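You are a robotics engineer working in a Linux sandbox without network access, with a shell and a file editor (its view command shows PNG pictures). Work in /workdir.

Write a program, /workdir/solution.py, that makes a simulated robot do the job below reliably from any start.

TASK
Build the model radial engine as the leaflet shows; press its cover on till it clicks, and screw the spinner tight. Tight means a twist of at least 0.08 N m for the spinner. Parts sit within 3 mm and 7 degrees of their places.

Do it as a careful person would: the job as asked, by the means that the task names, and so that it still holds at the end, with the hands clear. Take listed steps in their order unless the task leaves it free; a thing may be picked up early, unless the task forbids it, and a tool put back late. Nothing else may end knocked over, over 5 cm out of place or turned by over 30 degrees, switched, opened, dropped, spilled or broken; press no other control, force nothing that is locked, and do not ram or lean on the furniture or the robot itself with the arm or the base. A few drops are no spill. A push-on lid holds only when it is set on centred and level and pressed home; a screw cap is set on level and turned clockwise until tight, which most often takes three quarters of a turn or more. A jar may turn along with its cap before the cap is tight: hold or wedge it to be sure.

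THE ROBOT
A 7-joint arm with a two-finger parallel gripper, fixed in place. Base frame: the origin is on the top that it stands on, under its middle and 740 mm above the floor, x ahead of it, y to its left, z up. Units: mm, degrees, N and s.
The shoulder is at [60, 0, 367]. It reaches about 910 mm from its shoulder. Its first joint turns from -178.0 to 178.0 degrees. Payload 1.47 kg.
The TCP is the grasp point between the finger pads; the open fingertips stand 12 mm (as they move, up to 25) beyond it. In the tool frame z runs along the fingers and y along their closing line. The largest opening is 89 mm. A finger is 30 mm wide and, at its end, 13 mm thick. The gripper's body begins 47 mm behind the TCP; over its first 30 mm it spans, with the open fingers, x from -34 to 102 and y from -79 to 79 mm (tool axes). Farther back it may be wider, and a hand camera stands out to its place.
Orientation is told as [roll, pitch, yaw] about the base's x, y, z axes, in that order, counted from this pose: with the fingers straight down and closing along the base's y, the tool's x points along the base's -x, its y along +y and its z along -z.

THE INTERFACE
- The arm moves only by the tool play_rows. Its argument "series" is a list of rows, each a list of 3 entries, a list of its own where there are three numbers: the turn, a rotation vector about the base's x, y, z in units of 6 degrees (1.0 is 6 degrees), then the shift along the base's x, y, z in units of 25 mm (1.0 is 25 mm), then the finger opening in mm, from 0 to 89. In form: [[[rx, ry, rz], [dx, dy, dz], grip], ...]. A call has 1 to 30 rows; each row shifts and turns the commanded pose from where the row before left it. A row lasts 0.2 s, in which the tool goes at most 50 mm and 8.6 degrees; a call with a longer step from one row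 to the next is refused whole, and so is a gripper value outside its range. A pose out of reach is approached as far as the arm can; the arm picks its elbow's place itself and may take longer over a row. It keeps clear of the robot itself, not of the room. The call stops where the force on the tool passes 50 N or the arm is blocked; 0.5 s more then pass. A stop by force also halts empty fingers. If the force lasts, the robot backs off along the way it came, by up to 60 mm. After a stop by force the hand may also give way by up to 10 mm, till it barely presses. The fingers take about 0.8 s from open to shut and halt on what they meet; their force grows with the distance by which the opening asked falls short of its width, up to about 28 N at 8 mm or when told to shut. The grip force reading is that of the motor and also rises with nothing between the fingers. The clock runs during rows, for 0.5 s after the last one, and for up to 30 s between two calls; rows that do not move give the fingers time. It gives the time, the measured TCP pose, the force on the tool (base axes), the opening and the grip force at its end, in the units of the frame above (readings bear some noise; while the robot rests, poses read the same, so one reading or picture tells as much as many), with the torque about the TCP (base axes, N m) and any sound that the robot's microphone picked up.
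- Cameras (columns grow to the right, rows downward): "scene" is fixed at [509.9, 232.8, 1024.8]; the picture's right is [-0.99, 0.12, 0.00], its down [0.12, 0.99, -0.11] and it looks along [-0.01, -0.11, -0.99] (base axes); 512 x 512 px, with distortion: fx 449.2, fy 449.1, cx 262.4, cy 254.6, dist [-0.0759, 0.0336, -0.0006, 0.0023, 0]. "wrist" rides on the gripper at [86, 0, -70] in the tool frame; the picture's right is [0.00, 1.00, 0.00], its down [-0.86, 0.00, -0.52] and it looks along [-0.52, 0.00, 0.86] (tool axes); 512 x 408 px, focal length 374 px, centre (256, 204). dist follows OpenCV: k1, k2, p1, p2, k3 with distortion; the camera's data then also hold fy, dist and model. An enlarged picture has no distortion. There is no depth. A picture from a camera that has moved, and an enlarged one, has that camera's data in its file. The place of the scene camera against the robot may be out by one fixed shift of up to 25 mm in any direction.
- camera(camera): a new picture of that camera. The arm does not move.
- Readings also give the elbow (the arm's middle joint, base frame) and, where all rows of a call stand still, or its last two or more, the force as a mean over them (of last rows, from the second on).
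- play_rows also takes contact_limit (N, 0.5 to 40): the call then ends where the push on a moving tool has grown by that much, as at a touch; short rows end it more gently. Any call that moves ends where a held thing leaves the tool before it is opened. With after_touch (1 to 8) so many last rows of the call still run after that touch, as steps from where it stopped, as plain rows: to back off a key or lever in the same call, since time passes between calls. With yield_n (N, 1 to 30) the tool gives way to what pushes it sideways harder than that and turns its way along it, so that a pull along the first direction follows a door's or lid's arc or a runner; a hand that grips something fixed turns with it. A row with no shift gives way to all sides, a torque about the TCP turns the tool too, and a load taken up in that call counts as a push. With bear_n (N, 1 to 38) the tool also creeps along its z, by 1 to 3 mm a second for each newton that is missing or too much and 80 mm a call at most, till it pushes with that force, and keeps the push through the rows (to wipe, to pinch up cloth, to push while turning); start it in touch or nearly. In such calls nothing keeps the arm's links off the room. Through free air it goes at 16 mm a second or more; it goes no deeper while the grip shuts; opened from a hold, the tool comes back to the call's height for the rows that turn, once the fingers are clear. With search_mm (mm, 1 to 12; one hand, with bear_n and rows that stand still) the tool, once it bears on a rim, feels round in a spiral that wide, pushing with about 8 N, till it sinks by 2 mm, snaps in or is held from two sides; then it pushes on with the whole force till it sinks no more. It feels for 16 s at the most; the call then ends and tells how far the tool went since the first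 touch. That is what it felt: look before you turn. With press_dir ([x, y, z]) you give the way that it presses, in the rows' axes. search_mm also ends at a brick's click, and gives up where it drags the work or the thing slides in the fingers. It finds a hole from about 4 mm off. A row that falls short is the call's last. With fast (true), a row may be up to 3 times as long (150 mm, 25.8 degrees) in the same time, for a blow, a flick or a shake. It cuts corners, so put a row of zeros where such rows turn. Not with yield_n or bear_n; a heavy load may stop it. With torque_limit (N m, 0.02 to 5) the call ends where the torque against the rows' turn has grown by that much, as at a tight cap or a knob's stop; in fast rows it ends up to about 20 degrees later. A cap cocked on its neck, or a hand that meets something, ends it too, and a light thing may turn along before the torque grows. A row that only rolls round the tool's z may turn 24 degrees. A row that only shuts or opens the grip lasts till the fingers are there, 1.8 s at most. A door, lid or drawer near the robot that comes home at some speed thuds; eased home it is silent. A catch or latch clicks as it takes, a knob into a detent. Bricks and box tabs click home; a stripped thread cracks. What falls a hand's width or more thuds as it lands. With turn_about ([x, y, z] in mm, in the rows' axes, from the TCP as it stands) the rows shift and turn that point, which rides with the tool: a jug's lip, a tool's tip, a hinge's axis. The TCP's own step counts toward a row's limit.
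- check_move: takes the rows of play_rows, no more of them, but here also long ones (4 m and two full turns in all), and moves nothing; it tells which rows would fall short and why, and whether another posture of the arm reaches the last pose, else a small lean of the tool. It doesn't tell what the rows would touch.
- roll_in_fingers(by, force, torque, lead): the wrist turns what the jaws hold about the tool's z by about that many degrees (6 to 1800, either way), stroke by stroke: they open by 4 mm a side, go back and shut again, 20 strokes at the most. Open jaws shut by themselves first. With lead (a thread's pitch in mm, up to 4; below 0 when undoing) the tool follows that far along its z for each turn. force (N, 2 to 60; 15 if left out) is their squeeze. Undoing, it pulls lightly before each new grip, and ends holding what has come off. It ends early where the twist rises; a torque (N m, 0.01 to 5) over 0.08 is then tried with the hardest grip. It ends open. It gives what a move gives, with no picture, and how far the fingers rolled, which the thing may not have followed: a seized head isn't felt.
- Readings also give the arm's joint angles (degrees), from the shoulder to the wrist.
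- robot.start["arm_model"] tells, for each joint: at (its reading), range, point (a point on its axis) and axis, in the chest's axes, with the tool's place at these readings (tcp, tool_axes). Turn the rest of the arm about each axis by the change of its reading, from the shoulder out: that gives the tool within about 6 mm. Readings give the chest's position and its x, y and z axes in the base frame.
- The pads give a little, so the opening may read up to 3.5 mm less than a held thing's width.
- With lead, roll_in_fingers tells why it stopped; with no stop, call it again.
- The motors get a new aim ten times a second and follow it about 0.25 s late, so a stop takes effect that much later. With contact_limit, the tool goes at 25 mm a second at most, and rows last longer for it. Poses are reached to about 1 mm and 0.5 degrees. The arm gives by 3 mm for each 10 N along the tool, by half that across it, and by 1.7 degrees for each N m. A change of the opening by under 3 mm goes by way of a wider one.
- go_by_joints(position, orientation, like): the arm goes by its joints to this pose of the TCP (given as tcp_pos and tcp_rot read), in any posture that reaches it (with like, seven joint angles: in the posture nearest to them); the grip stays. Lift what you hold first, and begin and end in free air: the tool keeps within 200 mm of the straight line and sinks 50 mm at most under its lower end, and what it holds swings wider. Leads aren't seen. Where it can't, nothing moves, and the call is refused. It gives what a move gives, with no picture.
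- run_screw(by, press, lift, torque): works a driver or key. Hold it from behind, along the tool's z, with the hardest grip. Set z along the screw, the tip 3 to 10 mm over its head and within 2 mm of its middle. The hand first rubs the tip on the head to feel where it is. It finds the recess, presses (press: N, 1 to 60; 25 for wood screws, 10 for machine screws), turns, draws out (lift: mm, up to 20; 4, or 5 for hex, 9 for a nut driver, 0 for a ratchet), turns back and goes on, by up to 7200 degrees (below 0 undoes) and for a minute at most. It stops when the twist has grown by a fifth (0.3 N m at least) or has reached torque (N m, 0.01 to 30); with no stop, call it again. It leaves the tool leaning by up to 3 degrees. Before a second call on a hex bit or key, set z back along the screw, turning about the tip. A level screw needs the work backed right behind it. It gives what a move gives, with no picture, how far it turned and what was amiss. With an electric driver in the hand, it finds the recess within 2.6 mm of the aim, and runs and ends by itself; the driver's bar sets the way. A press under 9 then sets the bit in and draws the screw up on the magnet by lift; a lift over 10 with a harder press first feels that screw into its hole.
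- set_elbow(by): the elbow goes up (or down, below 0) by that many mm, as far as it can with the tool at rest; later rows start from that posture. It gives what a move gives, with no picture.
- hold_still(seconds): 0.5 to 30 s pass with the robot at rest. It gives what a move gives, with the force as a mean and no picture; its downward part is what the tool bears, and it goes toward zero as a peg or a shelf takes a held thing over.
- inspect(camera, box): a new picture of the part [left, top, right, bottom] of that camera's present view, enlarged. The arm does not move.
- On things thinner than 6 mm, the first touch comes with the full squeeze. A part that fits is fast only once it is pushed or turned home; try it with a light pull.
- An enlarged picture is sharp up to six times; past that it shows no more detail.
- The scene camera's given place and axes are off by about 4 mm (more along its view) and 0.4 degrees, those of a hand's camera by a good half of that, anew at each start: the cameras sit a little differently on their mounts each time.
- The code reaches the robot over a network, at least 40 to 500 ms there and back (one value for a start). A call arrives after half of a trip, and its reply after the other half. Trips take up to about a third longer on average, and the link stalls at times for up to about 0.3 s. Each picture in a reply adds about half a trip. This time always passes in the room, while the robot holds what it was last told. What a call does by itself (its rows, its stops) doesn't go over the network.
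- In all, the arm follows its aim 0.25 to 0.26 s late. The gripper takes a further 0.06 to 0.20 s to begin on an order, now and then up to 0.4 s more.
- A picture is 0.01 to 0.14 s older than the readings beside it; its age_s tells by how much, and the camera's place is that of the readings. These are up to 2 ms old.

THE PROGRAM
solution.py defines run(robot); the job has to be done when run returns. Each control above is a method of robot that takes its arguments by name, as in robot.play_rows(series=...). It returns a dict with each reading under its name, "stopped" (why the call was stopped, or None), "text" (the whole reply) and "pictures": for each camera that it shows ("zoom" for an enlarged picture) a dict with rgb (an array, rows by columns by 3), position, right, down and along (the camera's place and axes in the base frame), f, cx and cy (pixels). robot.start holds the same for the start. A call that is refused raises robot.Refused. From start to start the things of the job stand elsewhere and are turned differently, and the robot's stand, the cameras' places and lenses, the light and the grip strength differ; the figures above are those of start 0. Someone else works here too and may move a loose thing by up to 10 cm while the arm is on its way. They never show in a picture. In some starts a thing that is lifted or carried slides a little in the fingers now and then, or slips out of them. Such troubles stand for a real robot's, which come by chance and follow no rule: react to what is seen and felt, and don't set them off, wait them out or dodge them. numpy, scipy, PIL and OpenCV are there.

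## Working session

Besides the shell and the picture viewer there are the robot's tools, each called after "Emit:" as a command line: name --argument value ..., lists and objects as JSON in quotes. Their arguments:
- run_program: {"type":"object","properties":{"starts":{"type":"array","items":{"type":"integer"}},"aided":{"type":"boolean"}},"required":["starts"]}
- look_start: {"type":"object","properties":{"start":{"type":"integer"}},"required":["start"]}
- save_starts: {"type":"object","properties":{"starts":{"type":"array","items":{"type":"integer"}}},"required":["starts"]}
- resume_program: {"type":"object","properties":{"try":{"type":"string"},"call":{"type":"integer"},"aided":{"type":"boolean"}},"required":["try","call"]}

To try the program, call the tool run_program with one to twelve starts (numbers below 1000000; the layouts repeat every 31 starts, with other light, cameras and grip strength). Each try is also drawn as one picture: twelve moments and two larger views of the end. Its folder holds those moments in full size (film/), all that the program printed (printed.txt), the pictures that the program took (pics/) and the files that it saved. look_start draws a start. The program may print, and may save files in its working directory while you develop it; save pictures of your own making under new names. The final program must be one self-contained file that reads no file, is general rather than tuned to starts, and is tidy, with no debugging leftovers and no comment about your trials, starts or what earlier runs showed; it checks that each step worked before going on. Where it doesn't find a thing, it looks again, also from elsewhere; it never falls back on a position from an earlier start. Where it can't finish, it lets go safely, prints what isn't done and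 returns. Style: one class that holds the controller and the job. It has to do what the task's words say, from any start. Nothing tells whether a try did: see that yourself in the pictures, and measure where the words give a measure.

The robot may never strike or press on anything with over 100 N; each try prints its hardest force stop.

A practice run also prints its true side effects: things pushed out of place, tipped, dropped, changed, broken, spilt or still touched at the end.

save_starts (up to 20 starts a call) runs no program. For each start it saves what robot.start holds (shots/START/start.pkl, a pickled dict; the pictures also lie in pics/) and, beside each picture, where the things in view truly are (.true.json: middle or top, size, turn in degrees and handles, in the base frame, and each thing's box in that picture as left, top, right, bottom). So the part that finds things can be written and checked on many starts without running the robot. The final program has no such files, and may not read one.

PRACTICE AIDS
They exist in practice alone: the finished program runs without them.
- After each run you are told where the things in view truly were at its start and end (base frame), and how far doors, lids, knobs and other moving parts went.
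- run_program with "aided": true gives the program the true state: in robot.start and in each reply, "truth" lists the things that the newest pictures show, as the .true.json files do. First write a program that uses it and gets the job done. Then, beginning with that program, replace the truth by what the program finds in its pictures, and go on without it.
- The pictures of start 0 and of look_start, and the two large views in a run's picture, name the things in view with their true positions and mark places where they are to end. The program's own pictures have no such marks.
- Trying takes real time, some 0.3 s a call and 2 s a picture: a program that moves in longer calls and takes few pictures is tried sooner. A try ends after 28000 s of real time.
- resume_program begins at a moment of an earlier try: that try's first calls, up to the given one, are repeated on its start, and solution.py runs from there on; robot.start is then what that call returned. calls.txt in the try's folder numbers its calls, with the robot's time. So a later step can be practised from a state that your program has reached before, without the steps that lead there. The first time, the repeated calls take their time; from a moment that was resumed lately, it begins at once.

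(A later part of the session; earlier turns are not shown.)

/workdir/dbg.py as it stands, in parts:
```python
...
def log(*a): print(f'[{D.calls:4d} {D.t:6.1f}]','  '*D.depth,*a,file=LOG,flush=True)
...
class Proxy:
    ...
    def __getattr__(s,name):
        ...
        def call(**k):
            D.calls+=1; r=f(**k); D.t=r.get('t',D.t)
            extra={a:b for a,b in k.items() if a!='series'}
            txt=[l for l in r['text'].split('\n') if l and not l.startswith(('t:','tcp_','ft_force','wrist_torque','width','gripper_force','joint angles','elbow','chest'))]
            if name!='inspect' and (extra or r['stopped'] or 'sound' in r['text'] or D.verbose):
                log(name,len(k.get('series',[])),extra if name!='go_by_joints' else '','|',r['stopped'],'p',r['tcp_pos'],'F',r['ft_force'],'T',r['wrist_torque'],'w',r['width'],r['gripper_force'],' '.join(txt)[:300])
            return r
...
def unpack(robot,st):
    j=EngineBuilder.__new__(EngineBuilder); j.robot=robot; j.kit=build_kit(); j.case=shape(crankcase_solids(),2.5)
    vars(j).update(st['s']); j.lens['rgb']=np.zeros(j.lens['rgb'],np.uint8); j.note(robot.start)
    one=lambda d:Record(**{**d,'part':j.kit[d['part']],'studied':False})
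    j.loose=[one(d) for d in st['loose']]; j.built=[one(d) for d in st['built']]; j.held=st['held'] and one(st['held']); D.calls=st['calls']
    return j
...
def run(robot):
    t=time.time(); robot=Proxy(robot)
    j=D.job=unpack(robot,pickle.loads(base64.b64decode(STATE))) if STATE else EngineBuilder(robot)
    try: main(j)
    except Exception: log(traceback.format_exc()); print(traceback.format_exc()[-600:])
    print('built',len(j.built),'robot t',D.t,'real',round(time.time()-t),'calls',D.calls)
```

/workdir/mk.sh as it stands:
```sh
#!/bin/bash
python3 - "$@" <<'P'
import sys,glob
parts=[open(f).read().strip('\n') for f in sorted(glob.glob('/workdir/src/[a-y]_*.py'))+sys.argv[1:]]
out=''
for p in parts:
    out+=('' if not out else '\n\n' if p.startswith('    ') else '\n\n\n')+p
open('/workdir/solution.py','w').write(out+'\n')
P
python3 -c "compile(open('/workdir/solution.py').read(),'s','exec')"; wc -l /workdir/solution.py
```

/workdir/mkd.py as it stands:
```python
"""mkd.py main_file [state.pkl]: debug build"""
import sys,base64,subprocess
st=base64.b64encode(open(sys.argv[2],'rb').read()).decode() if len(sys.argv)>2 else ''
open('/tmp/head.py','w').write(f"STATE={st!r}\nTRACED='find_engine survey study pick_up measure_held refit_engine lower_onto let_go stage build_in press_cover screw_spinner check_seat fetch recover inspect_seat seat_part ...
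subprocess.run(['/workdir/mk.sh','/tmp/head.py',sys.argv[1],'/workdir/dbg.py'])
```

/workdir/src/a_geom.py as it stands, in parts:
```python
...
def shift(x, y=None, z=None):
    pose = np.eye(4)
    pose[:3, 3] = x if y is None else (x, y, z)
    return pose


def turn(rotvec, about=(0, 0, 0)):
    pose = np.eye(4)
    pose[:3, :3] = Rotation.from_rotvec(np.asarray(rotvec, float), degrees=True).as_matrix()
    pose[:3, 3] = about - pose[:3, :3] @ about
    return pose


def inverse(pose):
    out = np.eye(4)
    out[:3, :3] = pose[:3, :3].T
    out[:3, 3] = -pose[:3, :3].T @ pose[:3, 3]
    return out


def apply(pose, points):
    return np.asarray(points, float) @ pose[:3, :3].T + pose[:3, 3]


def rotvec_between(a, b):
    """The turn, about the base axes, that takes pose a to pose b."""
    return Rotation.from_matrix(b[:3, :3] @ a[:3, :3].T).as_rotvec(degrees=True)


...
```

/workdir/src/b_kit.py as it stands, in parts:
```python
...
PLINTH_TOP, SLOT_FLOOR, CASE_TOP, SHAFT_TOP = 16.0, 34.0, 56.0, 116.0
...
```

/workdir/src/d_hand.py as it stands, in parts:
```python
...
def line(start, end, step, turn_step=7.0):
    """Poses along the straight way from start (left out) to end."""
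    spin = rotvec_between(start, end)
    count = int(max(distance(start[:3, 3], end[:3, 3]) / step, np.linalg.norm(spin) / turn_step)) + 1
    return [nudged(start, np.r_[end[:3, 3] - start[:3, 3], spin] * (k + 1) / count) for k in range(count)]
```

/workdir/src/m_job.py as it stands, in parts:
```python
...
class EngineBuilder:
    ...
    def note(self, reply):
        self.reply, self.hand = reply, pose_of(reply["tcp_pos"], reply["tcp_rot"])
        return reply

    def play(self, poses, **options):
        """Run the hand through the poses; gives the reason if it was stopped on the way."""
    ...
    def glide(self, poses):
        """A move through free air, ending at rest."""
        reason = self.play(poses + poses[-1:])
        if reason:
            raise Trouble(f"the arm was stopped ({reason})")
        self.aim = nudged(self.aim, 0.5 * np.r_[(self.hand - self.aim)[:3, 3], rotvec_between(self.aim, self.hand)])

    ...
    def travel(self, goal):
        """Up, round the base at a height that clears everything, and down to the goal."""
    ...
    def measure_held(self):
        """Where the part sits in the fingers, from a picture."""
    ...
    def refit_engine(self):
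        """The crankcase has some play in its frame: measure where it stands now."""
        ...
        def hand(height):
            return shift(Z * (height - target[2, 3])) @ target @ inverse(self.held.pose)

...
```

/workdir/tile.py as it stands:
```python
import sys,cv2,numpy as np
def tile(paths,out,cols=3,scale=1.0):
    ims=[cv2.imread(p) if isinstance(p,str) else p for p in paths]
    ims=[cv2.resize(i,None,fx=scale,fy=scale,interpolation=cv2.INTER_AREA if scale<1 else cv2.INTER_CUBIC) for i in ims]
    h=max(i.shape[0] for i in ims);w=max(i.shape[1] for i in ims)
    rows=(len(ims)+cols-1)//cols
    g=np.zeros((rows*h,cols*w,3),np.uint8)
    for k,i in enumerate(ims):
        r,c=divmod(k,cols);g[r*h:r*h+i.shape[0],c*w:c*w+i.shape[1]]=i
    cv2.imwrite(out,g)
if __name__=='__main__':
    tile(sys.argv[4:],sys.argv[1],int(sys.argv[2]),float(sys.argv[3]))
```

```bash
cd /workdir; grep -v '> \(let_go\|measure_held\|refit\|study\|lower\|check\)\|< \(study\|refit\)' runs/012_start0/log.txt | cut -c1-250 | head -120
```

```text
[  21    0.0]  > fetch exhaust ring
[  25   49.6]      locate exhaust ring [773.59 -77.17  10.12] yaw 168.8 tilt 0.6 m 0.59 off [-0.39  0.43  0.42] sunk 0.46
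[  25   49.6]    plan exhaust ring final cost 0.4 (0.3) w12.0 o11 [655.  -6.  37.   0.  -1. 175.] [402.  10.  53.  -0.   0. 170.] tcp in part [63.    0.   26.94] cam [-1.  0.  0.] t0.7
[  25   49.6]    > pick_up exhaust ring 
[  27   53.9]      fit pick_up 1 d [-0.12  0.28 -0.04] [-0.21  0.02  0.04] m 0.66
[  27   53.9]      fit pick_up 3 d [-0.01  0.07  0.04] [ 0.19  0.06 -0.03] m 0.59
[  28   58.5]      play_rows 17 {'contact_limit': 6} | None p [713.1, -66.1, 35.9] F [-0.5, -0.7, 0.0] T [-0.02, -0.02, 0.01] w 23.0 0.1 joints allow a turn about the tool's z of: [190.0, -210.0]
[  30   62.5]    > build_in 
[  32   66.6]        fit measure_held 1 d [ 0.23 -0.44 -0.34] [-0.89  2.2   0.47] m 0.58
[  32   66.6]      held w 13.9 27.4 [518.31  70.18  72.18] yaw -179.8 tilt 2.4
[  33   66.6]        fit refit_engine 1 d [0.06 0.32 0.  ] [-0.   -0.    0.03] m 0.44
[  35   73.0]        play_rows 19 {'contact_limit': 6} | stopped in row 19: the force on the tool changed by as much as was asked; the commanded pose now lies on the row's line, as far along as the tool got p [457.7, 68.7, 51.7] F [-0.8, 0.8, 0.8] T 
[  35   73.0]      < lower_onto 1.5736655939589816
[  38   76.8]        fit check_seat 1 d [-0.24 -1.07 -0.27] [-0.9  -0.3  -0.05] m 0.56
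[  38   76.8]  > fetch cylinder
[  42   82.8]      locate cylinder [485.98 174.83   9.96] yaw 170.0 tilt 0.4 m 0.40 off [-0.35 -0.09  1.35] sunk 0.23
[  42   82.8]    plan cylinder final cost 0.7 (0.6) w19.9 o11 [456.  23.  38.   0.   0. 147.] [414.  12.  72.  -0.   0. 156.] tcp in part [ 5.   0.  28.4] cam [-1.  0.  0.] t0.6
[  42   82.8]    > pick_up cylinder 
[  44   87.2]      fit pick_up 1 d [-0.41  0.25  0.04] [-0.14 -0.08  0.15] m 0.47
[  44   87.2]      fit pick_up 3 d [0.09 0.15 0.51] [ 0.19 -0.39  0.  ] m 0.37
[  45   91.8]      play_rows 17 {'contact_limit': 6} | None p [482.3, 177.5, 38.8] F [0.5, 0.4, 0.1] T [0.04, 0.01, 0.02] w 31.0 0.0 joints allow a turn about the tool's z of: [190.0, -250.0]
[  47   95.8]    > build_in 
[  49   98.0]        fit measure_held 1 d [ 0.23  1.16 -0.08] [-0.59  0.17  0.56] m 0.36
[  49   98.0]      held w 20.1 24.0 [471.44  82.4   74.12] yaw 167.9 tilt 0.8
[  50   98.0]        fit refit_engine 1 d [-0.21 -0.18  0.  ] [-0.   -0.   -0.01] m 0.55
[  52  102.7]        play_rows 16 {'contact_limit': 6} | stopped in row 10: the force on the tool changed by as much as was asked; the commanded pose now lies on the row's line, as far along as the tool got p [466.6, 82.7, 89.6] F [-0.8, -1.5, 0.6] T
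[  52  102.7]      < lower_onto 17.20681995991726
[  55  106.3]        fit check_seat 1 d [ 0.14  0.06 -0.06] [-0.06  0.76  0.07] m 0.24
[  55  106.3]  > fetch cylinder
[  59  113.0]      locate cylinder [454.01 234.99   0.16] yaw 164.0 tilt 0.3 m 0.37 off [-0.45  0.44  0.5 ] sunk -0.09
[  59  113.0]    plan cylinder final cost 2.0 (2.0) w19.9 o6 [451.  32.  29.  -0.   0. 312.] [527.   9.  72.  -0.  -0. 184.] tcp in part [12.  -0.  28.4] cam [ 1. -0.  0.] t1.7
[  59  113.0]    > pick_up cylinder 
[  61  121.7]      fit pick_up 1 d [-0.18  0.23 -0.02] [ 0.15  0.27 -0.07] m 0.44
[  61  121.7]      fit pick_up 3 d [-0.02  0.07 -0.23] [ 0.02  0.15 -0.04] m 0.38
[  62  126.2]      play_rows 17 {'contact_limit': 6} | None p [443.3, 238.4, 27.8] F [0.0, -0.7, 0.9] T [-0.02, -0.01, 0.01] w 25.6 0.1 joints allow a turn about the tool's z of: [350.0, -90.0]
[  64  130.2]    > build_in 
[  66  136.1]        fit measure_held 1 d [-0.26  0.02  0.05] [ 0.35 -2.36  0.29] m 0.26
[  66  136.1]      held w 19.8 25.3 [568.04  81.56  71.74] yaw 13.2 tilt 2.3
[  67  136.1]        fit refit_engine 1 d [0.46 0.03 0.  ] [0.   0.   0.04] m 0.39
[  69  142.2]        play_rows 16 {'contact_limit': 6} | stopped in row 16: the force on the tool changed by as much as was asked; the commanded pose now lies on the row's line, as far along as the tool got p [581.4, 84.5, 72.4] F [-0.2, -1.3, 0.8] T
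[  69  142.2]      < lower_onto 1.1546364279893524
[  72  146.0]        fit check_seat 1 d [ 0.07  0.06 -0.74] [ 0.59 -2.04  0.33] m 0.31
[  72  146.0]  > fetch cylinder
[  76  154.4]      locate cylinder [353.14 165.06   9.98] yaw 123.2 tilt 0.2 m 0.42 off [-0.5   0.12  0.73] sunk 0.06
[  76  154.4]    plan cylinder final cost 0.7 (0.2) w19.9 o11 [336.  30.  38.   0.   0. 273.] [460.   2.  72.  -0.  -0.  88.] tcp in part [ 5.   0.  28.4] cam [ 1. -0.  0.] t1.5
[  76  154.4]    > pick_up cylinder 
[  78  162.9]      fit pick_up 1 d [ 0.37 -0.05 -0.  ] [0.05 0.09 0.03] m 0.37
[  78  162.9]      fit pick_up 3 d [0.04 0.08 0.32] [ 0.15  0.23 -0.15] m 0.38
[  79  167.5]      play_rows 17 {'contact_limit': 6} | None p [350.8, 169.2, 38.4] F [0.2, 0.2, -0.8] T [-0.01, -0.02, -0.01] w 30.5 0.0 joints allow a turn about the tool's z of: [320.0, -130.0]
[  81  171.6]    > build_in 
[  84  180.4]        fit measure_held 1 d [-0.74 -0.33 -0.31] [ 0.21 -0.33 -0.07] m 0.33
[  84  180.4]      held w 19.8 26.4 [517.02  19.66  71.41] yaw -89.9 tilt 0.6
[  85  180.4]        fit refit_engine 1 d [-0.37 -0.28 -0.  ] [ 0.    0.   -0.06] m 0.50
[  87  185.1]        play_rows 15 {'contact_limit': 6} | stopped in row 10: the force on the tool changed by as much as was asked; the commanded pose now lies on the row's line, as far along as the tool got p [521.0, 14.4, 89.3] F [-0.5, 1.1, -0.4] T
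[  87  185.1]      < lower_onto 16.686359865474202
[  90  188.9]        fit check_seat 1 d [ 0.28 -0.06  2.19] [1.72 0.23 0.35] m 0.41
[  90  188.9]  > fetch cylinder
[  94  195.7]      locate cylinder [363.83   9.64  10.4 ] yaw -29.2 tilt 0.7 m 0.39 off [-0.4   0.38  0.44] sunk -0.07
[  94  195.7]    plan cylinder final cost 0.6 (0.4) w19.9 o11 [311.   1.  39.  -1.  -0. 150.] [506.   4.  72.  -0.  -0. 138.] tcp in part [ 8.  -0.  28.4] cam [ 1. -0.  0.] t1.3
[  94  195.7]    > pick_up cylinder 
[  96  200.6]      fit pick_up 1 d [ 0.24 -0.23  0.  ] [0.06 0.11 0.02] m 0.38
[  96  200.6]      fit pick_up 3 d [ 0.01 -0.02 -0.12] [ 0.03 -0.17 -0.01] m 0.35
[  97  205.2]      play_rows 17 {'contact_limit': 6} | None p [369.7, 5.5, 38.7] F [0.2, 0.7, -0.5] T [-0.02, 0.0, 0.0] w 30.5 0.0 joints allow a turn about the tool's z of: [200.0, -260.0]
[  99  209.3]    > build_in 
[ 101  212.8]        fit measure_held 1 d [-0.24 -0.65  0.25] [ 0.76 -0.1  -0.7 ] m 0.26
[ 101  212.8]      held w 19.9 26.4 [558.26  37.15  73.74] yaw -39.0 tilt 0.8
[ 102  212.8]        fit refit_engine 1 d [ 0.19  0.29 -0.  ] [ 0.   -0.    0.11] m 0.38
[ 104  218.4]        play_rows 15 {'contact_limit': 6} | None p [565.2, 34.4, 74.5] F [-1.3, -1.0, 5.3] T [0.06, 0.14, 0.04] w 19.9 26.2 joints allow a turn about the tool's z of: [170.0, -260.0]
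[ 104  218.4]      < lower_onto 2.3877096608402084
[ 107  222.4]        fit check_seat 1 d [-0.33 -0.31  0.41] [ 0.67 -0.26  0.41] m 0.26
[ 107  222.4]  > fetch cylinder
[ 112  236.3]      locate cylinder [329.79  72.02  10.3 ] yaw 167.3 tilt 0.8 m 0.37 off [-0.39  0.26  1.21] sunk 0.1
[ 112  236.3]    plan cylinder final cost 1.0 (0.9) w19.9 o11 [273.  16.  39.   0.   1. 152.] [415.   5.  72.  -0.  -0. 214.] tcp in part [ 8.   0.  28.4] cam [-1.  0.  0.] t1.3
[ 112  236.3]    > pick_up cylinder 
[ 114  244.3]      fit pick_up 1 d [-0.03  0.07  0.  ] [-0.04 -0.13  0.15] m 0.45
[ 114  244.3]      fit pick_up 3 d [0.05 0.04 0.07] [ 0.06 -0.25  0.07] m 0.39
[ 115  248.9]      play_rows 17 {'contact_limit': 6} | None p [323.2, 73.2, 38.7] F [0.0, 0.2, 0.7] T [0.01, 0.03, 0.0] w 30.5 0.1 joints allow a turn about the tool's z of: [200.0, -260.0]
[ 117  252.7]    > build_in 
[ 119  255.7]        fit measure_held 1 d [ 0.18  0.26 -0.39] [ 0.64  0.26 -0.22] m 0.36
[ 119  255.7]      held w 20.2 26.1 [478.93  38.79  71.44] yaw -141.9 tilt 0.6
[ 120  255.7]        fit refit_engine 1 d [ 0.  -0.1  0. ] [ 0.   -0.   -0.14] m 0.47
[ 122  260.4]        play_rows 16 {'contact_limit': 6} | stopped in row 10: the force on the tool changed by as much as was asked; the commanded pose now lies on the row's line, as far along as the tool got p [475.0, 33.7, 89.3] F [-0.2, 0.8, -0.6] T
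[ 122  260.4]      < lower_onto 16.54402043816468
[ 125  264.1]        fit check_seat 1 d [-0.23 -0.06  0.49] [ 1.63 -1.44 -0.32] m 0.34
[ 125  264.1]  > fetch cylinder
[ 130  278.6]      locate cylinder [273.91 169.99  10.18] yaw 165.6 tilt 0.5 m 0.41 off [-0.57  0.3   0.59] sunk 0.04
[ 130  278.6]    plan cylinder final cost 0.9 (0.6) w19.9 o11 [269.  40.  39.   0.   0. 306.] [500.  14.  72.  -0.  -0. 230.] tcp in part [ 8.  -0.  28.4] cam [ 1. -0.  0.] t1.7
[ 130  278.6]    > pick_up cylinder 
[ 133  290.9]      fit pick_up 1 d [-0.05 -0.04 -0.  ] [ 0.07 -0.06  0.01] m 0.45
[ 133  290.9]      fit pick_up 3 d [ 0.01  0.   -0.05] [ 0.13 -0.08 -0.01] m 0.42
[ 134  295.5]      play_rows 17 {'contact_limit': 6} | None p [266.4, 173.3, 38.8] F [0.2, -0.1, 0.0] T [0.0, 0.0, 0.0] w 30.2 0.2 joints allow a turn about the tool's z of: [360.0, -100.0]
[ 136  299.5]    > build_in 
[ 138  304.0]        fit measure_held 1 d [ 0.07 -0.54 -0.59] [ 2.29 -0.63 -0.21] m 0.28
[ 138  304.0]      held w 20.0 26.3 [540.04 115.33  70.94] yaw 63.9 tilt 2.6
[ 139  304.0]        fit refit_engine 1 d [0.1 0.  0. ] [-0.   -0.   -0.14] m 0.36
[ 141  310.2]        play_rows 16 {'contact_limit': 6} | stopped in row 16: the force on the tool changed by as much as was asked; the commanded pose now lies on the row's line, as far along as the tool got p [546.1, 123.9, 73.7] F [0.2, 0.2, 0.3] T 
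[ 141  310.2]      < lower_onto 0.7610727991388444
[ 144  314.0]        fit check_seat 1 d [ 0.1   0.14 -0.79] [ 2.01 -0.94 -0.23] m 0.32
[ 144  314.0]  > fetch cylinder
[ 148  325.1]      locate cylinder [242.27 -38.    10.49] yaw 32.7 tilt 0.9 m 0.38 off [-0.22  0.2   0.98] sunk -0.2
[ 148  325.1]    plan cylinder final cost 3.5 (2.5) w19.9 o11 [194.  -9.  40.  -7.   7. 222.] [451.  16.  73. -10.  -2. 279.] tcp in part [11.41 -0.   29.08] cam [ 0.98 -0.   -0.17] t1.3
[ 148  325.1]    > pick_up cylinder 
[ 150  330.3]      fit pick_up 1 d [-0.24  0.16 -0.01] [ 0.08  0.12 -0.01] m 0.34
[ 150  330.3]      fit pick_up 3 d [-0.18  0.14 -0.01] [0.39 0.36 0.04] m 0.35
[ 151  334.8]      play_rows 17 {'contact_limit': 6} | None p [252.3, -31.8, 39.6] F [-0.4, 0.4, -0.4] T [0.01, 0.0, -0.02] w 30.4 0.0 joints allow a turn about the tool's z of: [260.0, -190.0]
[ 153  339.1]    > build_in 
[ 155  343.1]        fit measure_held 1 d [-0.52  0.49 -0.47] [-0.34 -0.05  0.26] m 0.26
[ 155  343.1]      held w 20.0 27.1 [498.99 115.7   71.31] yaw 115.8 tilt 0.5
[ 156  343.1]        fit refit_engine 1 d [-0.43  0.31  0.  ] [-0.    0.    0.42] m 0.39
[ 158  348.9]        play_rows 16 {'contact_limit': 6} | stopped in row 15: the force on the tool changed by as much as was asked; the commanded pose now lies on the row's line, as far along as the tool got p [492.6, 126.1, 75.3] F [2.4, -1.4, 0.1] T
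[ 158  348.9]      < lower_onto 1.8904754014919618
[ 161  352.5]        fit check_seat 1 d [ 0.07  0.06 -0.21] [1.21 0.83 0.21] m 0.28
[ 161  352.5]  > fetch cover
[ 165  360.4]      locate cover [795.35  46.02  10.29] yaw 35.3 tilt 0.2 m 0.56 off [-1.11  0.36  3.13] sunk -0.21
[ 165  360.4]    plan cover final cost 2.0 (1.5) w59.7 o11 [738.   4.  39.   1. -20. 182.] [466.   9.  95.  -3. -20. 172.] tcp in part [-1.09 -0.63 28.84] cam [-0.81 -0.47  0.34] t1.5
[ 165  360.4]    > pick_up cover 
[ 167  365.2]      fit pick_up 1 d [-0.04  0.03 -0.18] [ 0.02 -0.31 -0.02] m 0.61
[ 167  365.2]      fit pick_up 3 d [-0.01  0.01 -0.14] [-0.02 -0.13 -0.02] m 0.57
[ 168  369.0]      play_rows 26 {'contact_limit': 6} | None p [790.7, 46.8, 65.5] F [0.0, -1.2, 0.3] T [-0.03, -0.02, -0.01] w 70.1 0.0 out of reach, approached as far as the arm can: row 13 (row 13: the arm is stretched; short by 3.0 mm and 6.0 degr
[ 169  372.1]      !! pick_up Trouble('the fingers met something at the cover')
```

View /workdir/runs/012_start0/film.png

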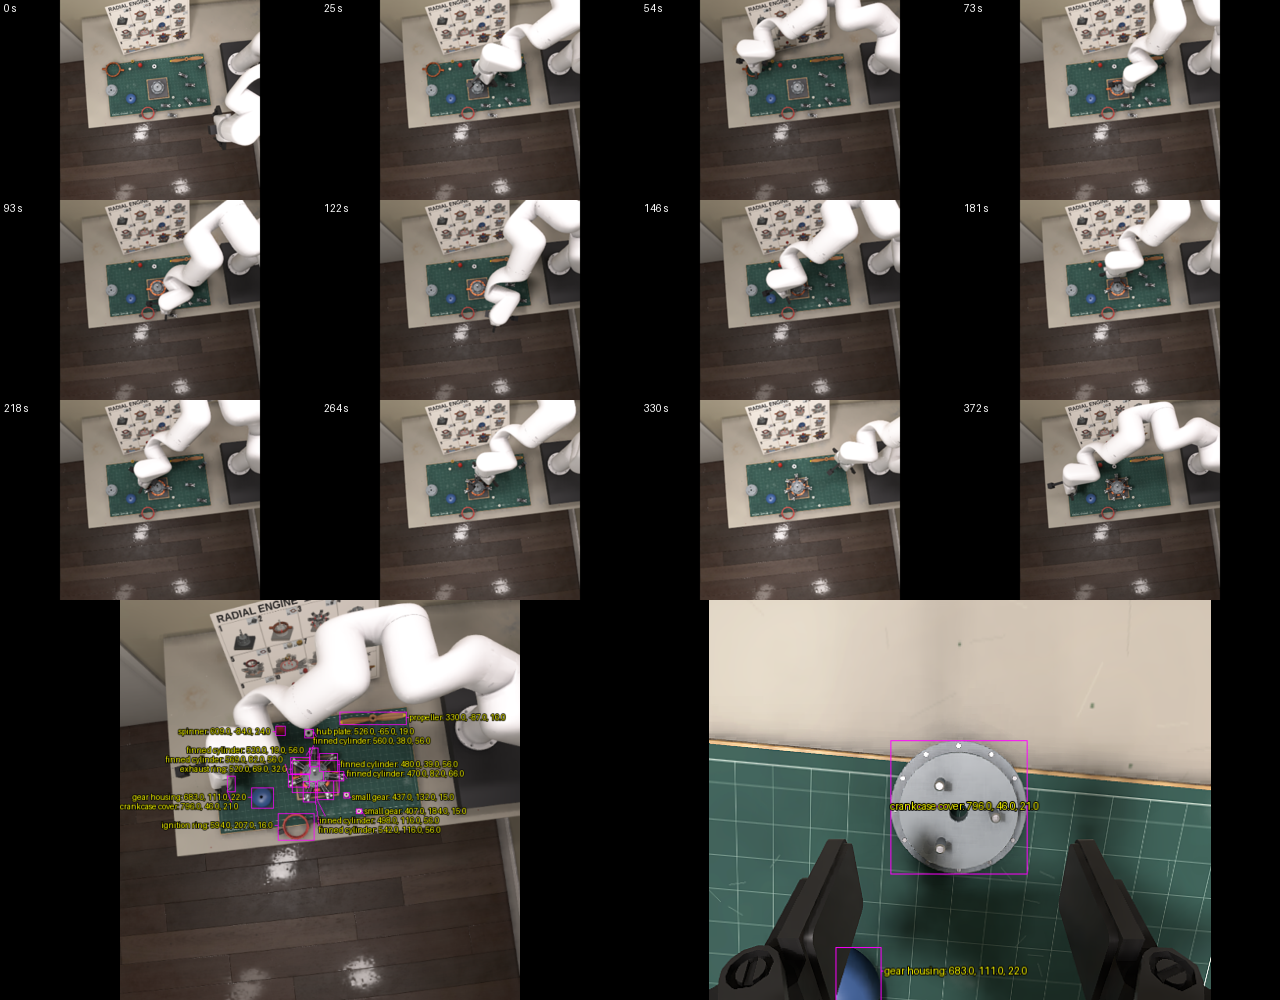

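```bash
cd /workdir/runs/012_start0; grep 'out of reach' log.txt | cut -c150-600; python3 ../../tile.py ../../pics/a.png 4 0.75 ov0032* ov0033* ov0038* ov0049* ov0050* ov0055* ov0066* ov0067* ov0072* ov0155* ov0156* ov0161*
```

```text
 approached as far as the arm can: row 13 (row 13: the arm is stretched; short by 3.0 mm and 6.0 degrees) joints allow a turn about the tool's z of: [90.0, -270.0]
```

View /workdir/pics/a.png

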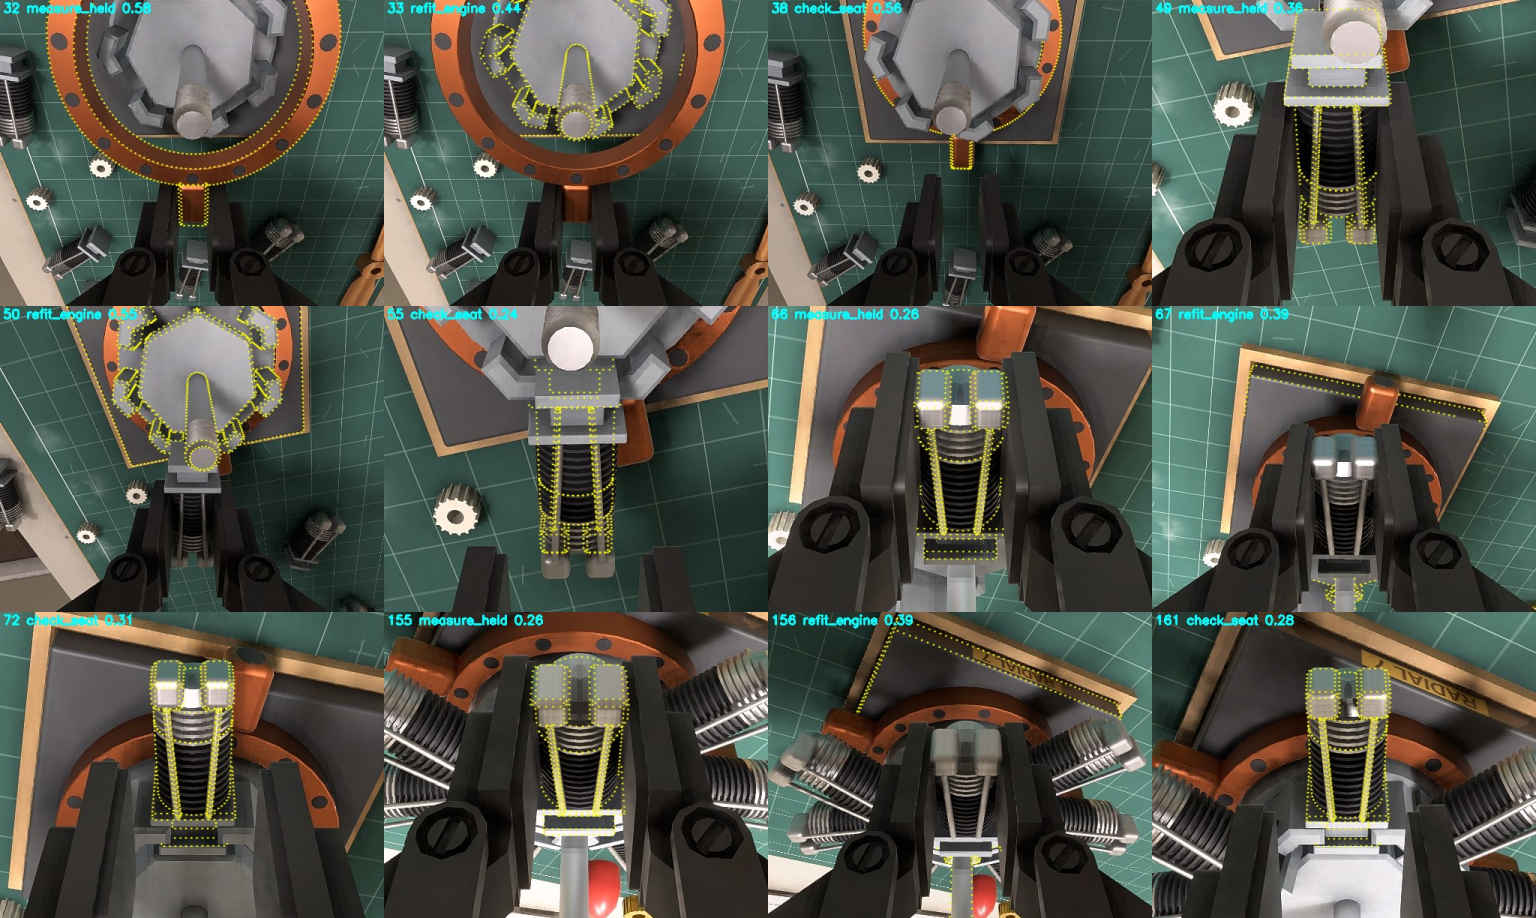

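```bash
cd /workdir && python3 - <<'E'
s=open('dbg.py').read()
s=s.replace("'elbow','chest'))]","'elbow','chest','joints allow'))]")
s=s.replace("""'|',r['stopped'],'p',r['tcp_pos'],'F',r['ft_force'],'T',r['wrist_torque'],'w',r['width'],r['gripper_force'],' '.join(txt)[:300])""","""'|',(r['stopped'] or '')[:40],'p',r['tcp_pos'],'F',r['ft_force'],'w',r['width'],'j3',round(r['joint angles'][2]),' '.join(t for t in txt if not t.startswith('stopped in'))[:300])""")
s=s.replace("if name!='inspect' and (","if name not in('inspect','check_move') and (")
s=s.replace("    j=D.job=unpack(","    D.t=robot.start['t']\n    j=D.job=unpack(")
s=s.replace("print(traceback.format_exc()[-600:])","print(traceback.format_exc()[-150:])")
open('dbg.py','w').write(s)
E
ls runs/012_start0/state*; cat > main2.py <<'E'
def main(j):
    D.verbose=True
    log(j.reply['joint angles'],j.reply['elbow'])
    j.note(j.robot.set_elbow(by=300)); log(j.reply['joint angles'],j.reply['elbow'])
    D.verbose=False
    seat=turn(Z*360*5/7)@shift(50.4,0,SLOT_FLOOR)
    entry=66
    def at(h,off=(0,0)): return shift(Z*(h-44))@j.engine@seat@shift(off[0],off[1],0)@inverse(j.held.pose)
    j.travel(at(73)); log(j.reply['joint angles'],j.reply['elbow'])
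    for prim in 'ABC':
        for off in ((0,0),(0,1.0),(0,-1.0),(1.0,0),(-1.0,0),(0,1.8)):
            j.measure_held(); j.refit_engine(); j.glide(line(j.aim,at(70,off),5))
            log('=====',prim,off,'pos err',apply(inverse(j.engine@seat),(j.hand@j.held.pose)[:3,3]))
            if prim=='A': j.play(line(j.aim,at(43,off),1.5),contact_limit=12)
            if prim=='B': j.play(line(j.aim,at(43,off),1.5),contact_limit=12,yield_n=1.5)
            if prim=='C': j.play([j.aim]*3,bear_n=8,search_mm=3,press_dir=[0,0,-1])
            j.aim=j.hand
            p=inverse(j.engine@seat)@j.hand@j.held.pose
            log('===== result',p[:3,3],rotvec_between(np.eye(4),p))
            j.glide(line(j.aim,shift(Z*(73-44-p[2,3]))@j.aim,3))
E
python3 mkd.py main2.py runs/012_start0/state0047.pkl
```

```text
runs/012_start0/state0021.pkl
runs/012_start0/state0030.pkl
runs/012_start0/state0038.pkl
runs/012_start0/state0047.pkl
runs/012_start0/state0055.pkl
runs/012_start0/state0064.pkl
runs/012_start0/state0072.pkl
runs/012_start0/state0081.pkl
runs/012_start0/state0090.pkl
runs/012_start0/state0099.pkl
runs/012_start0/state0107.pkl
runs/012_start0/state0117.pkl
runs/012_start0/state0125.pkl
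runs/012_start0/state0136.pkl
runs/012_start0/state0144.pkl
runs/012_start0/state0153.pkl
runs/012_start0/state0161.pkl
1426 /workdir/solution.py
```

Emit:
resume_program --try "012_start0" --call 47

```text
start 0: the program ran to its end; ended at 313 s after 92 calls; force stops 0; side effects: eng cyl0 is still touched; picture: runs/013_start0/film.png
truly, at the start (base frame, mm): exhaust ring middle [774.0, -77.0, 16.0], turned 169.0 degrees; finned cylinder middle [486.0, 175.0, 21.0], turned 170.0 degrees; finned cylinder middle [243.0, -38.0, 21.0], turned 33.0 degrees; finned cylinder middle [454.0, 235.0, 11.0], turned 164.0 degrees; finned cylinder middle [354.0, 166.0, 21.0], turned 123.0 degrees; finned cylinder middle [365.0, 10.0, 21.0], turned -29.0 degrees; finned cylinder middle [330.0, 72.0, 21.0], turned 167.0 degrees; finned cylinder middle [274.0, 170.0, 21.0], turned 166.0 degrees; ignition ring middle [594.0, 207.0, 16.0], turned -167.0 degrees; large gear middle [653.0, -113.0, 15.0], turned -135.0 degrees; small gear middle [407.0, 184.0, 15.0], turned 51.0 degrees; small gear middle [437.0, 132.0, 15.0], turned 147.0 degrees; small gear middle [673.0, -68.0, 15.0], turned -165.0 degrees; gear housing middle [683.0, 111.0, 22.0], turned 90.0 degrees; propeller middle [330.0, -87.0, 16.0], turned 180.0 degrees; hub plate middle [526.0, -65.0, 19.0], turned 180.0 degrees
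truly, at the end (base frame, mm): exhaust ring middle [516.0, 68.0, 32.0], turned -180.0 degrees; finned cylinder middle [467.0, 80.0, 85.0], turned 167.0 degrees; finned cylinder middle [239.0, -39.0, 21.0], turned 33.0 degrees; finned cylinder middle [454.0, 235.0, 11.0], turned 164.0 degrees; finned cylinder middle [349.0, 164.0, 21.0], turned 123.0 degrees; finned cylinder middle [361.0, 8.0, 21.0], turned -29.0 degrees; finned cylinder middle [326.0, 71.0, 21.0], turned 168.0 degrees; finned cylinder middle [270.0, 169.0, 21.0], turned 166.0 degrees; ignition ring middle [590.0, 207.0, 15.0], turned -167.0 degrees; large gear middle [650.0, -113.0, 15.0], turned -135.0 degrees; small gear middle [403.0, 183.0, 15.0], turned 52.0 degrees; small gear middle [433.0, 131.0, 15.0], turned 148.0 degrees; small gear middle [670.0, -68.0, 15.0], turned -164.0 degrees; gear housing middle [679.0, 111.0, 22.0], turned 90.0 degrees; propeller middle [327.0, -89.0, 16.0], turned -180.0 degrees; hub plate middle [523.0, -66.0, 19.0], turned -180.0 degrees
built 1 robot t 313.2 real 526 calls 139
```

```bash
cd /workdir; grep -v '> \|< ' runs/013_start0/log.txt | sed 's/  */ /g; s/play_rows//; s/contact_limit/cl/' | cut -c1-330 | grep -v 'held w' | head -120
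```

```text
[ 47 94.6] [6.5, 23.3, 15.1, 131.1, -12.7, 27.2, 41.6] [222.3, 31.6, 615.0]
[ 48 98.5] set_elbow 0 {'by': 300} | p [480.9, 176.0, 98.1] F [0.3, -0.2, -0.2] w 19.9 j3 15 out of reach, approached as far as the arm can: row 1
[ 48 98.5] [6.5, 23.3, 15.1, 131.1, -12.7, 27.2, 41.6] [222.3, 31.6, 615.0]
[ 49 100.8] [-2.2, 17.1, 12.8, 139.7, -9.9, 24.3, 32.1] [194.9, 7.7, 633.0]
[ 50 100.8] fit measure_held 1 d [-0.05 1.29 0.21] [-0.13 0.85 0.39] m 0.36
[ 51 100.8] fit refit_engine 1 d [ 0.02 -0.09 0. ] [-0. -0. -0.01] m 0.54
[ 52 102.7] ===== A (0, 0) pos err [ 0. 0.13 25.66]
[ 53 107.0]  18 {'cl': 12} | p [466.0, 82.9, 73.6] F [-3.0, -2.1, 8.6] w 19.9 j3 10 
[ 53 107.0] ===== result [ 0.12 -0.06 1.58] [ 0.02 0.36 -0.13]
[ 55 110.0] fit measure_held 1 d [ 0.83 0.05 -0.06] [-0.43 -0.82 -0.52] m 0.36
[ 56 110.0] fit refit_engine 1 d [-0.06 -0.29 -0. ] [-0. -0. -0.] m 0.54
[ 57 111.8] ===== A (0, 1.0) pos err [-0.53 0.34 23.61]
[ 58 116.1]  18 {'cl': 12} | p [466.3, 81.7, 74.1] F [-2.1, 1.1, 7.7] w 19.9 j3 10 
[ 58 116.1] ===== result [-0.75 0.46 1.94] [ 0.24 0.26 -0.04]
[ 60 119.0] fit measure_held 1 d [0.07 0.32 0.15] [-0.12 -0.06 -0.03] m 0.35
[ 61 119.0] fit refit_engine 1 d [0.04 0.34 0. ] [-0. -0. 0.01] m 0.53
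[ 62 120.9] ===== A (0, -1.0) pos err [ 0.52 -1.11 24.03]
[ 63 125.2]  18 {'cl': 12} | p [466.6, 82.6, 74.2] F [-2.6, -0.8, 6.2] w 19.9 j3 11 
[ 63 125.2] ===== result [-0.88 -0.67 2.19] [-0.06 0.34 -0.09]
[ 65 127.9] fit measure_held 1 d [-0.38 -0.28 0.12] [ 0.18 -0.07 -0.1 ] m 0.36
[ 66 127.9] fit refit_engine 1 d [-0.1 -0.16 -0. ] [-0. -0. -0.03] m 0.54
[ 67 129.8] ===== A (1.0, 0) pos err [ 2.22 0.23 24.46]
[ 68 134.1]  18 {'cl': 12} | p [465.6, 82.6, 73.9] F [-0.8, -1.9, 10.3] w 19.9 j3 10 
[ 68 134.1] ===== result [ 0.3 -0.07 2.03] [0.15 0.47 0.14]
[ 70 136.8] fit measure_held 1 d [ 0.88 -0.27 0.18] [ 0.16 -0.35 -0.17] m 0.34
[ 71 136.8] fit refit_engine 1 d [-0.06 -0.21 0. ] [-0. -0. 0.02] m 0.56
[ 72 138.7] ===== A (-1.0, 0) pos err [-1.47 0.42 22.72]
[ 73 142.9]  17 {'cl': 12} | p [465.7, 82.6, 74.0] F [-2.0, -0.9, 10.5] w 19.9 j3 10 
[ 73 142.9] ===== result [-0.59 -0.21 2.29] [ 0.02 0.48 -0.05]
[ 75 145.6] fit measure_held 1 d [-0.59 0.5 0.16] [-0.11 0.15 0.21] m 0.35
[ 76 145.6] fit refit_engine 1 d [-0.06 0.24 0. ] [-0. -0. 0.01] m 0.54
[ 77 147.4] ===== A (0, 1.8) pos err [ 0.06 2.37 24.3 ]
[ 78 151.9]  18 {'cl': 12} | stopped in row 18: the force on the tool p [466.1, 81.4, 74.2] F [0.5, 2.3, 0.7] w 19.9 j3 10 
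[ 78 151.9] ===== result [-0.62 0.57 2.63] [-0.14 0.26 0.25]
[ 80 154.6] fit measure_held 1 d [ 0.36 -0.15 -0.06] [ 0.02 -0.09 -0. ] m 0.36
[ 81 154.6] fit refit_engine 1 d [-0.03 -0.34 -0. ] [-0. -0. 0.12] m 0.52
[ 82 156.5] ===== B (0, 0) pos err [-0.33 -0.16 26.04]
[ 83 161.0]  19 {'cl': 12, 'yield_n': 1.5} | p [466.3, 81.8, 74.0] F [-3.6, -0.6, 8.4] w 19.9 j3 10 
[ 83 161.0] ===== result [-0.97 -0.13 2.36] [ 0.01 0.13 -0.06]
[ 85 163.7] fit measure_held 1 d [-0.32 0.04 0.13] [-0.11 0.03 -0. ] m 0.34
[ 86 163.7] fit refit_engine 1 d [0.02 0.24 0. ] [-0. -0. -0.03] m 0.55
[ 87 165.6] ===== B (0, 1.0) pos err [-0.18 0.72 25.67]
[ 88 169.9]  18 {'cl': 12, 'yield_n': 1.5} | p [466.2, 81.6, 74.0] F [-3.4, -0.8, 10.0] w 19.9 j3 10 
[ 88 169.9] ===== result [-0.73 0.34 2.5 ] [ 0.02 0.33 -0.14]
[ 90 172.7] fit measure_held 1 d [-0.14 -0.11 0. ] [ 0.14 -0.12 -0.06] m 0.34
[ 91 172.7] fit refit_engine 1 d [-0.27 -0.15 0. ] [-0. -0. -0.02] m 0.54
[ 92 174.5] ===== B (0, -1.0) pos err [ 0.55 -0.79 23.57]
[ 93 178.8]  18 {'cl': 12, 'yield_n': 1.5} | p [466.1, 82.3, 73.9] F [-1.9, -1.3, 9.2] w 19.9 j3 10 
[ 93 178.8] ===== result [-0.6 -0.38 2.41] [-0.15 0.42 -0.18]
[ 95 181.5] fit measure_held 1 d [ 0.47 0.05 -0.11] [-0.06 0.03 0.04] m 0.34
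[ 96 181.5] fit refit_engine 1 d [ 0.13 -0.03 0. ] [-0. -0. 0.03] m 0.54
[ 97 183.5] ===== B (1.0, 0) pos err [ 1.53 -0.36 24.16]
[ 98 187.8]  18 {'cl': 12, 'yield_n': 1.5} | p [466.1, 82.2, 74.1] F [-3.3, -0.9, 7.9] w 19.9 j3 9 
[ 98 187.8] ===== result [-0.89 -0.3 2.49] [0.32 0.3 0.33]
[ 100 190.5] fit measure_held 1 d [-0.26 0.11 -0.17] [-0.13 -0.08 0.12] m 0.35
[ 101 190.5] fit refit_engine 1 d [0.09 0.17 0. ] [-0. -0. 0.] m 0.55
[ 102 192.5] ===== B (-1.0, 0) pos err [-0.01 -0.33 23.8 ]
[ 103 196.8]  18 {'cl': 12, 'yield_n': 1.5} | p [466.2, 82.3, 74.0] F [-4.3, -0.9, 8.4] w 19.9 j3 9 
[ 103 196.8] ===== result [-0.63 -0.4 2.22] [ 0.13 0.4 -0.06]
[ 105 199.5] fit measure_held 1 d [-0.43 -0.18 0.08] [-0.02 0.14 -0.08] m 0.34
[ 106 199.5] fit refit_engine 1 d [-0.23 -0.17 0. ] [-0. -0. 0.01] m 0.54
[ 107 201.4] ===== B (0, 1.8) pos err [ 0.67 2.1 24.26]
[ 108 203.9]  18 {'cl': 12, 'yield_n': 1.5} | stopped in row 9: the force on the tool p [465.2, 80.1, 89.8] F [-0.2, 0.5, -0.6] w 19.9 j3 10 
[ 108 203.9] ===== result [ 0.04 1.88 18.1 ] [-0.12 0.27 -0.25]
[ 110 205.6] fit measure_held 1 d [ 0.4 0.22 -0.1 ] [-0.17 -0.39 0.04] m 0.35
[ 111 205.6] fit refit_engine 1 d [ 0.02 0.22 -0. ] [-0. -0. 0.] m 0.53
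[ 112 207.5] ===== C (0, 0) pos err [ 0.29 -0.17 26.56]
[ 113 226.2]  3 {'bear_n': 8, 'search_mm': 3, 'press_dir': [0, 0, -1]} | p [465.2, 80.4, 72.7] F [-6.6, 4.4, 9.6] w 19.9 j3 7 mean force: [0.41, -0.42, 7.07] the tool went since the first touch: [-1.3, -2.0, -1.3]
[ 113 226.2] ===== result [-0.89 1.58 1.01] [0.25 1.99 0.59]
[ 115 229.1] fit measure_held 1 d [ 0.11 -0.19 0.37] [-0.08 -0.73 -0.04] m 0.34
[ 116 229.1] fit refit_engine 1 d [-0.06 -1.83 -0. ] [-0. -0. 0.09] m 0.53
[ 117 231.0] ===== C (0, 1.0) pos err [-1.59 2.6 24.26]
[ 118 240.1]  3 {'bear_n': 8, 'search_mm': 3, 'press_dir': [0, 0, -1]} | stopped in row 3: it sank and bears agai p [465.4, 81.5, 72.9] F [0.1, 0.1, 1.4] w 19.9 j3 7 mean force: [-0.96, -0.99, 5.92] the tool went since the first touch: [-0.5, 3.7, -16.6]
[ 118 240.1] ===== result [-0.08 -1. 1.48] [ 0.58 1.51 -0.24]
[ 120 243.0] fit measure_held 1 d [ 0.04 -0.1 0.1 ] [-0.14 -0.39 -0.05] m 0.39
[ 121 243.0] fit refit_engine 1 d [-0.17 0.53 0. ] [-0. -0. -0.1] m 0.55
[ 122 244.9] ===== C (0, -1.0) pos err [ 0.45 -1.03 26.04]
[ 123 263.6]  3 {'bear_n': 8, 'search_mm': 3, 'press_dir': [0, 0, -1]} | p [465.0, 79.1, 72.3] F [0.1, 0.4, 8.3] w 19.9 j3 8 mean force: [0.7, 0.18, 6.76] the tool went since the first touch: [-0.8, -2.3, -1.3]
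[ 123 263.6] ===== result [-0.33 1.5 0.94] [-0.4 1.42 1.19]
[ 125 266.5] fit measure_held 1 d [0.31 0.03 0.36] [-0.48 -1. 0.08] m 0.35
[ 126 266.5] fit refit_engine 1 d [-0.17 -0.59 0. ] [-0. -0. 0.16] m 0.53
[ 127 268.4] ===== C (1.0, 0) pos err [ 2.92 0.54 24.23]
[ 128 287.1]  3 {'bear_n': 8, 'search_mm': 3, 'press_dir': [0, 0, -1]} | stopped in row 3: it sank and bears agai p [462.0, 80.3, 71.7] F [0.6, -0.7, 1.3] w 19.9 j3 8 mean force: [0.49, 0.52, 6.58] the tool went since the first touch: [-3.2, 0.6, -1.3]
[ 128 287.1] ===== result [2.99 0.14 0.63] [-0.32 1.51 -0.3 ]
[ 130 290.0] fit measure_held 1 d [-0.12 0. 0.68] [-0.3 -1.52 0.08] m 0.38
[ 131 290.0] fit refit_engine 1 d [0.36 0.52 0. ] [ 0. -0. -0.13] m 0.16
[ 132 292.1] ===== C (-1.0, 0) pos err [-1.26 -0.69 26.23]
[ 133 298.6]  3 {'bear_n': 8, 'search_mm': 3, 'press_dir': [0, 0, -1]} | stopped in row 3: it sank and bears agai p [462.1, 84.0, 87.2] F [-0.3, -0.6, 1.6] w 19.9 j3 9 mean force: [-0.05, -0.53, 6.76] the tool went since the first touch: [-7.0, 3.3, -5.5]
[ 133 298.6] ===== result [ 4.7 -2.61 16.72] [-0.06 1.65 -0.28]
[ 135 300.5] fit measure_held 1 d [ 0.42 -0.32 0.3 ] [-0.48 -1.56 -0.21] m 0.34
[ 136 300.5] fit refit_engine 1 d [-0.99 0.07 -0. ] [ 0. -0. -0.11] m 0.18
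[ 137 302.6] ===== C (0, 1.8) pos err [-0.8 1.88 25.42]
[ 138 310.3]  3 {'bear_n': 8, 'search_mm': 3, 'press_dir': [0, 0, -1]} | stopped in row 3: it sank and bears agai p [462.8, 80.3, 71.2] F [0.3, 0.7, 1.8] w 19.9 j3 8 mean force: [-0.07, -0.24, 5.83] the tool went since the first touch: [-5.2, 1.9, -21.0]
[ 138 310.3] ===== result [2.81 1.16 0.87] [0.46 0.98 0.07]
```

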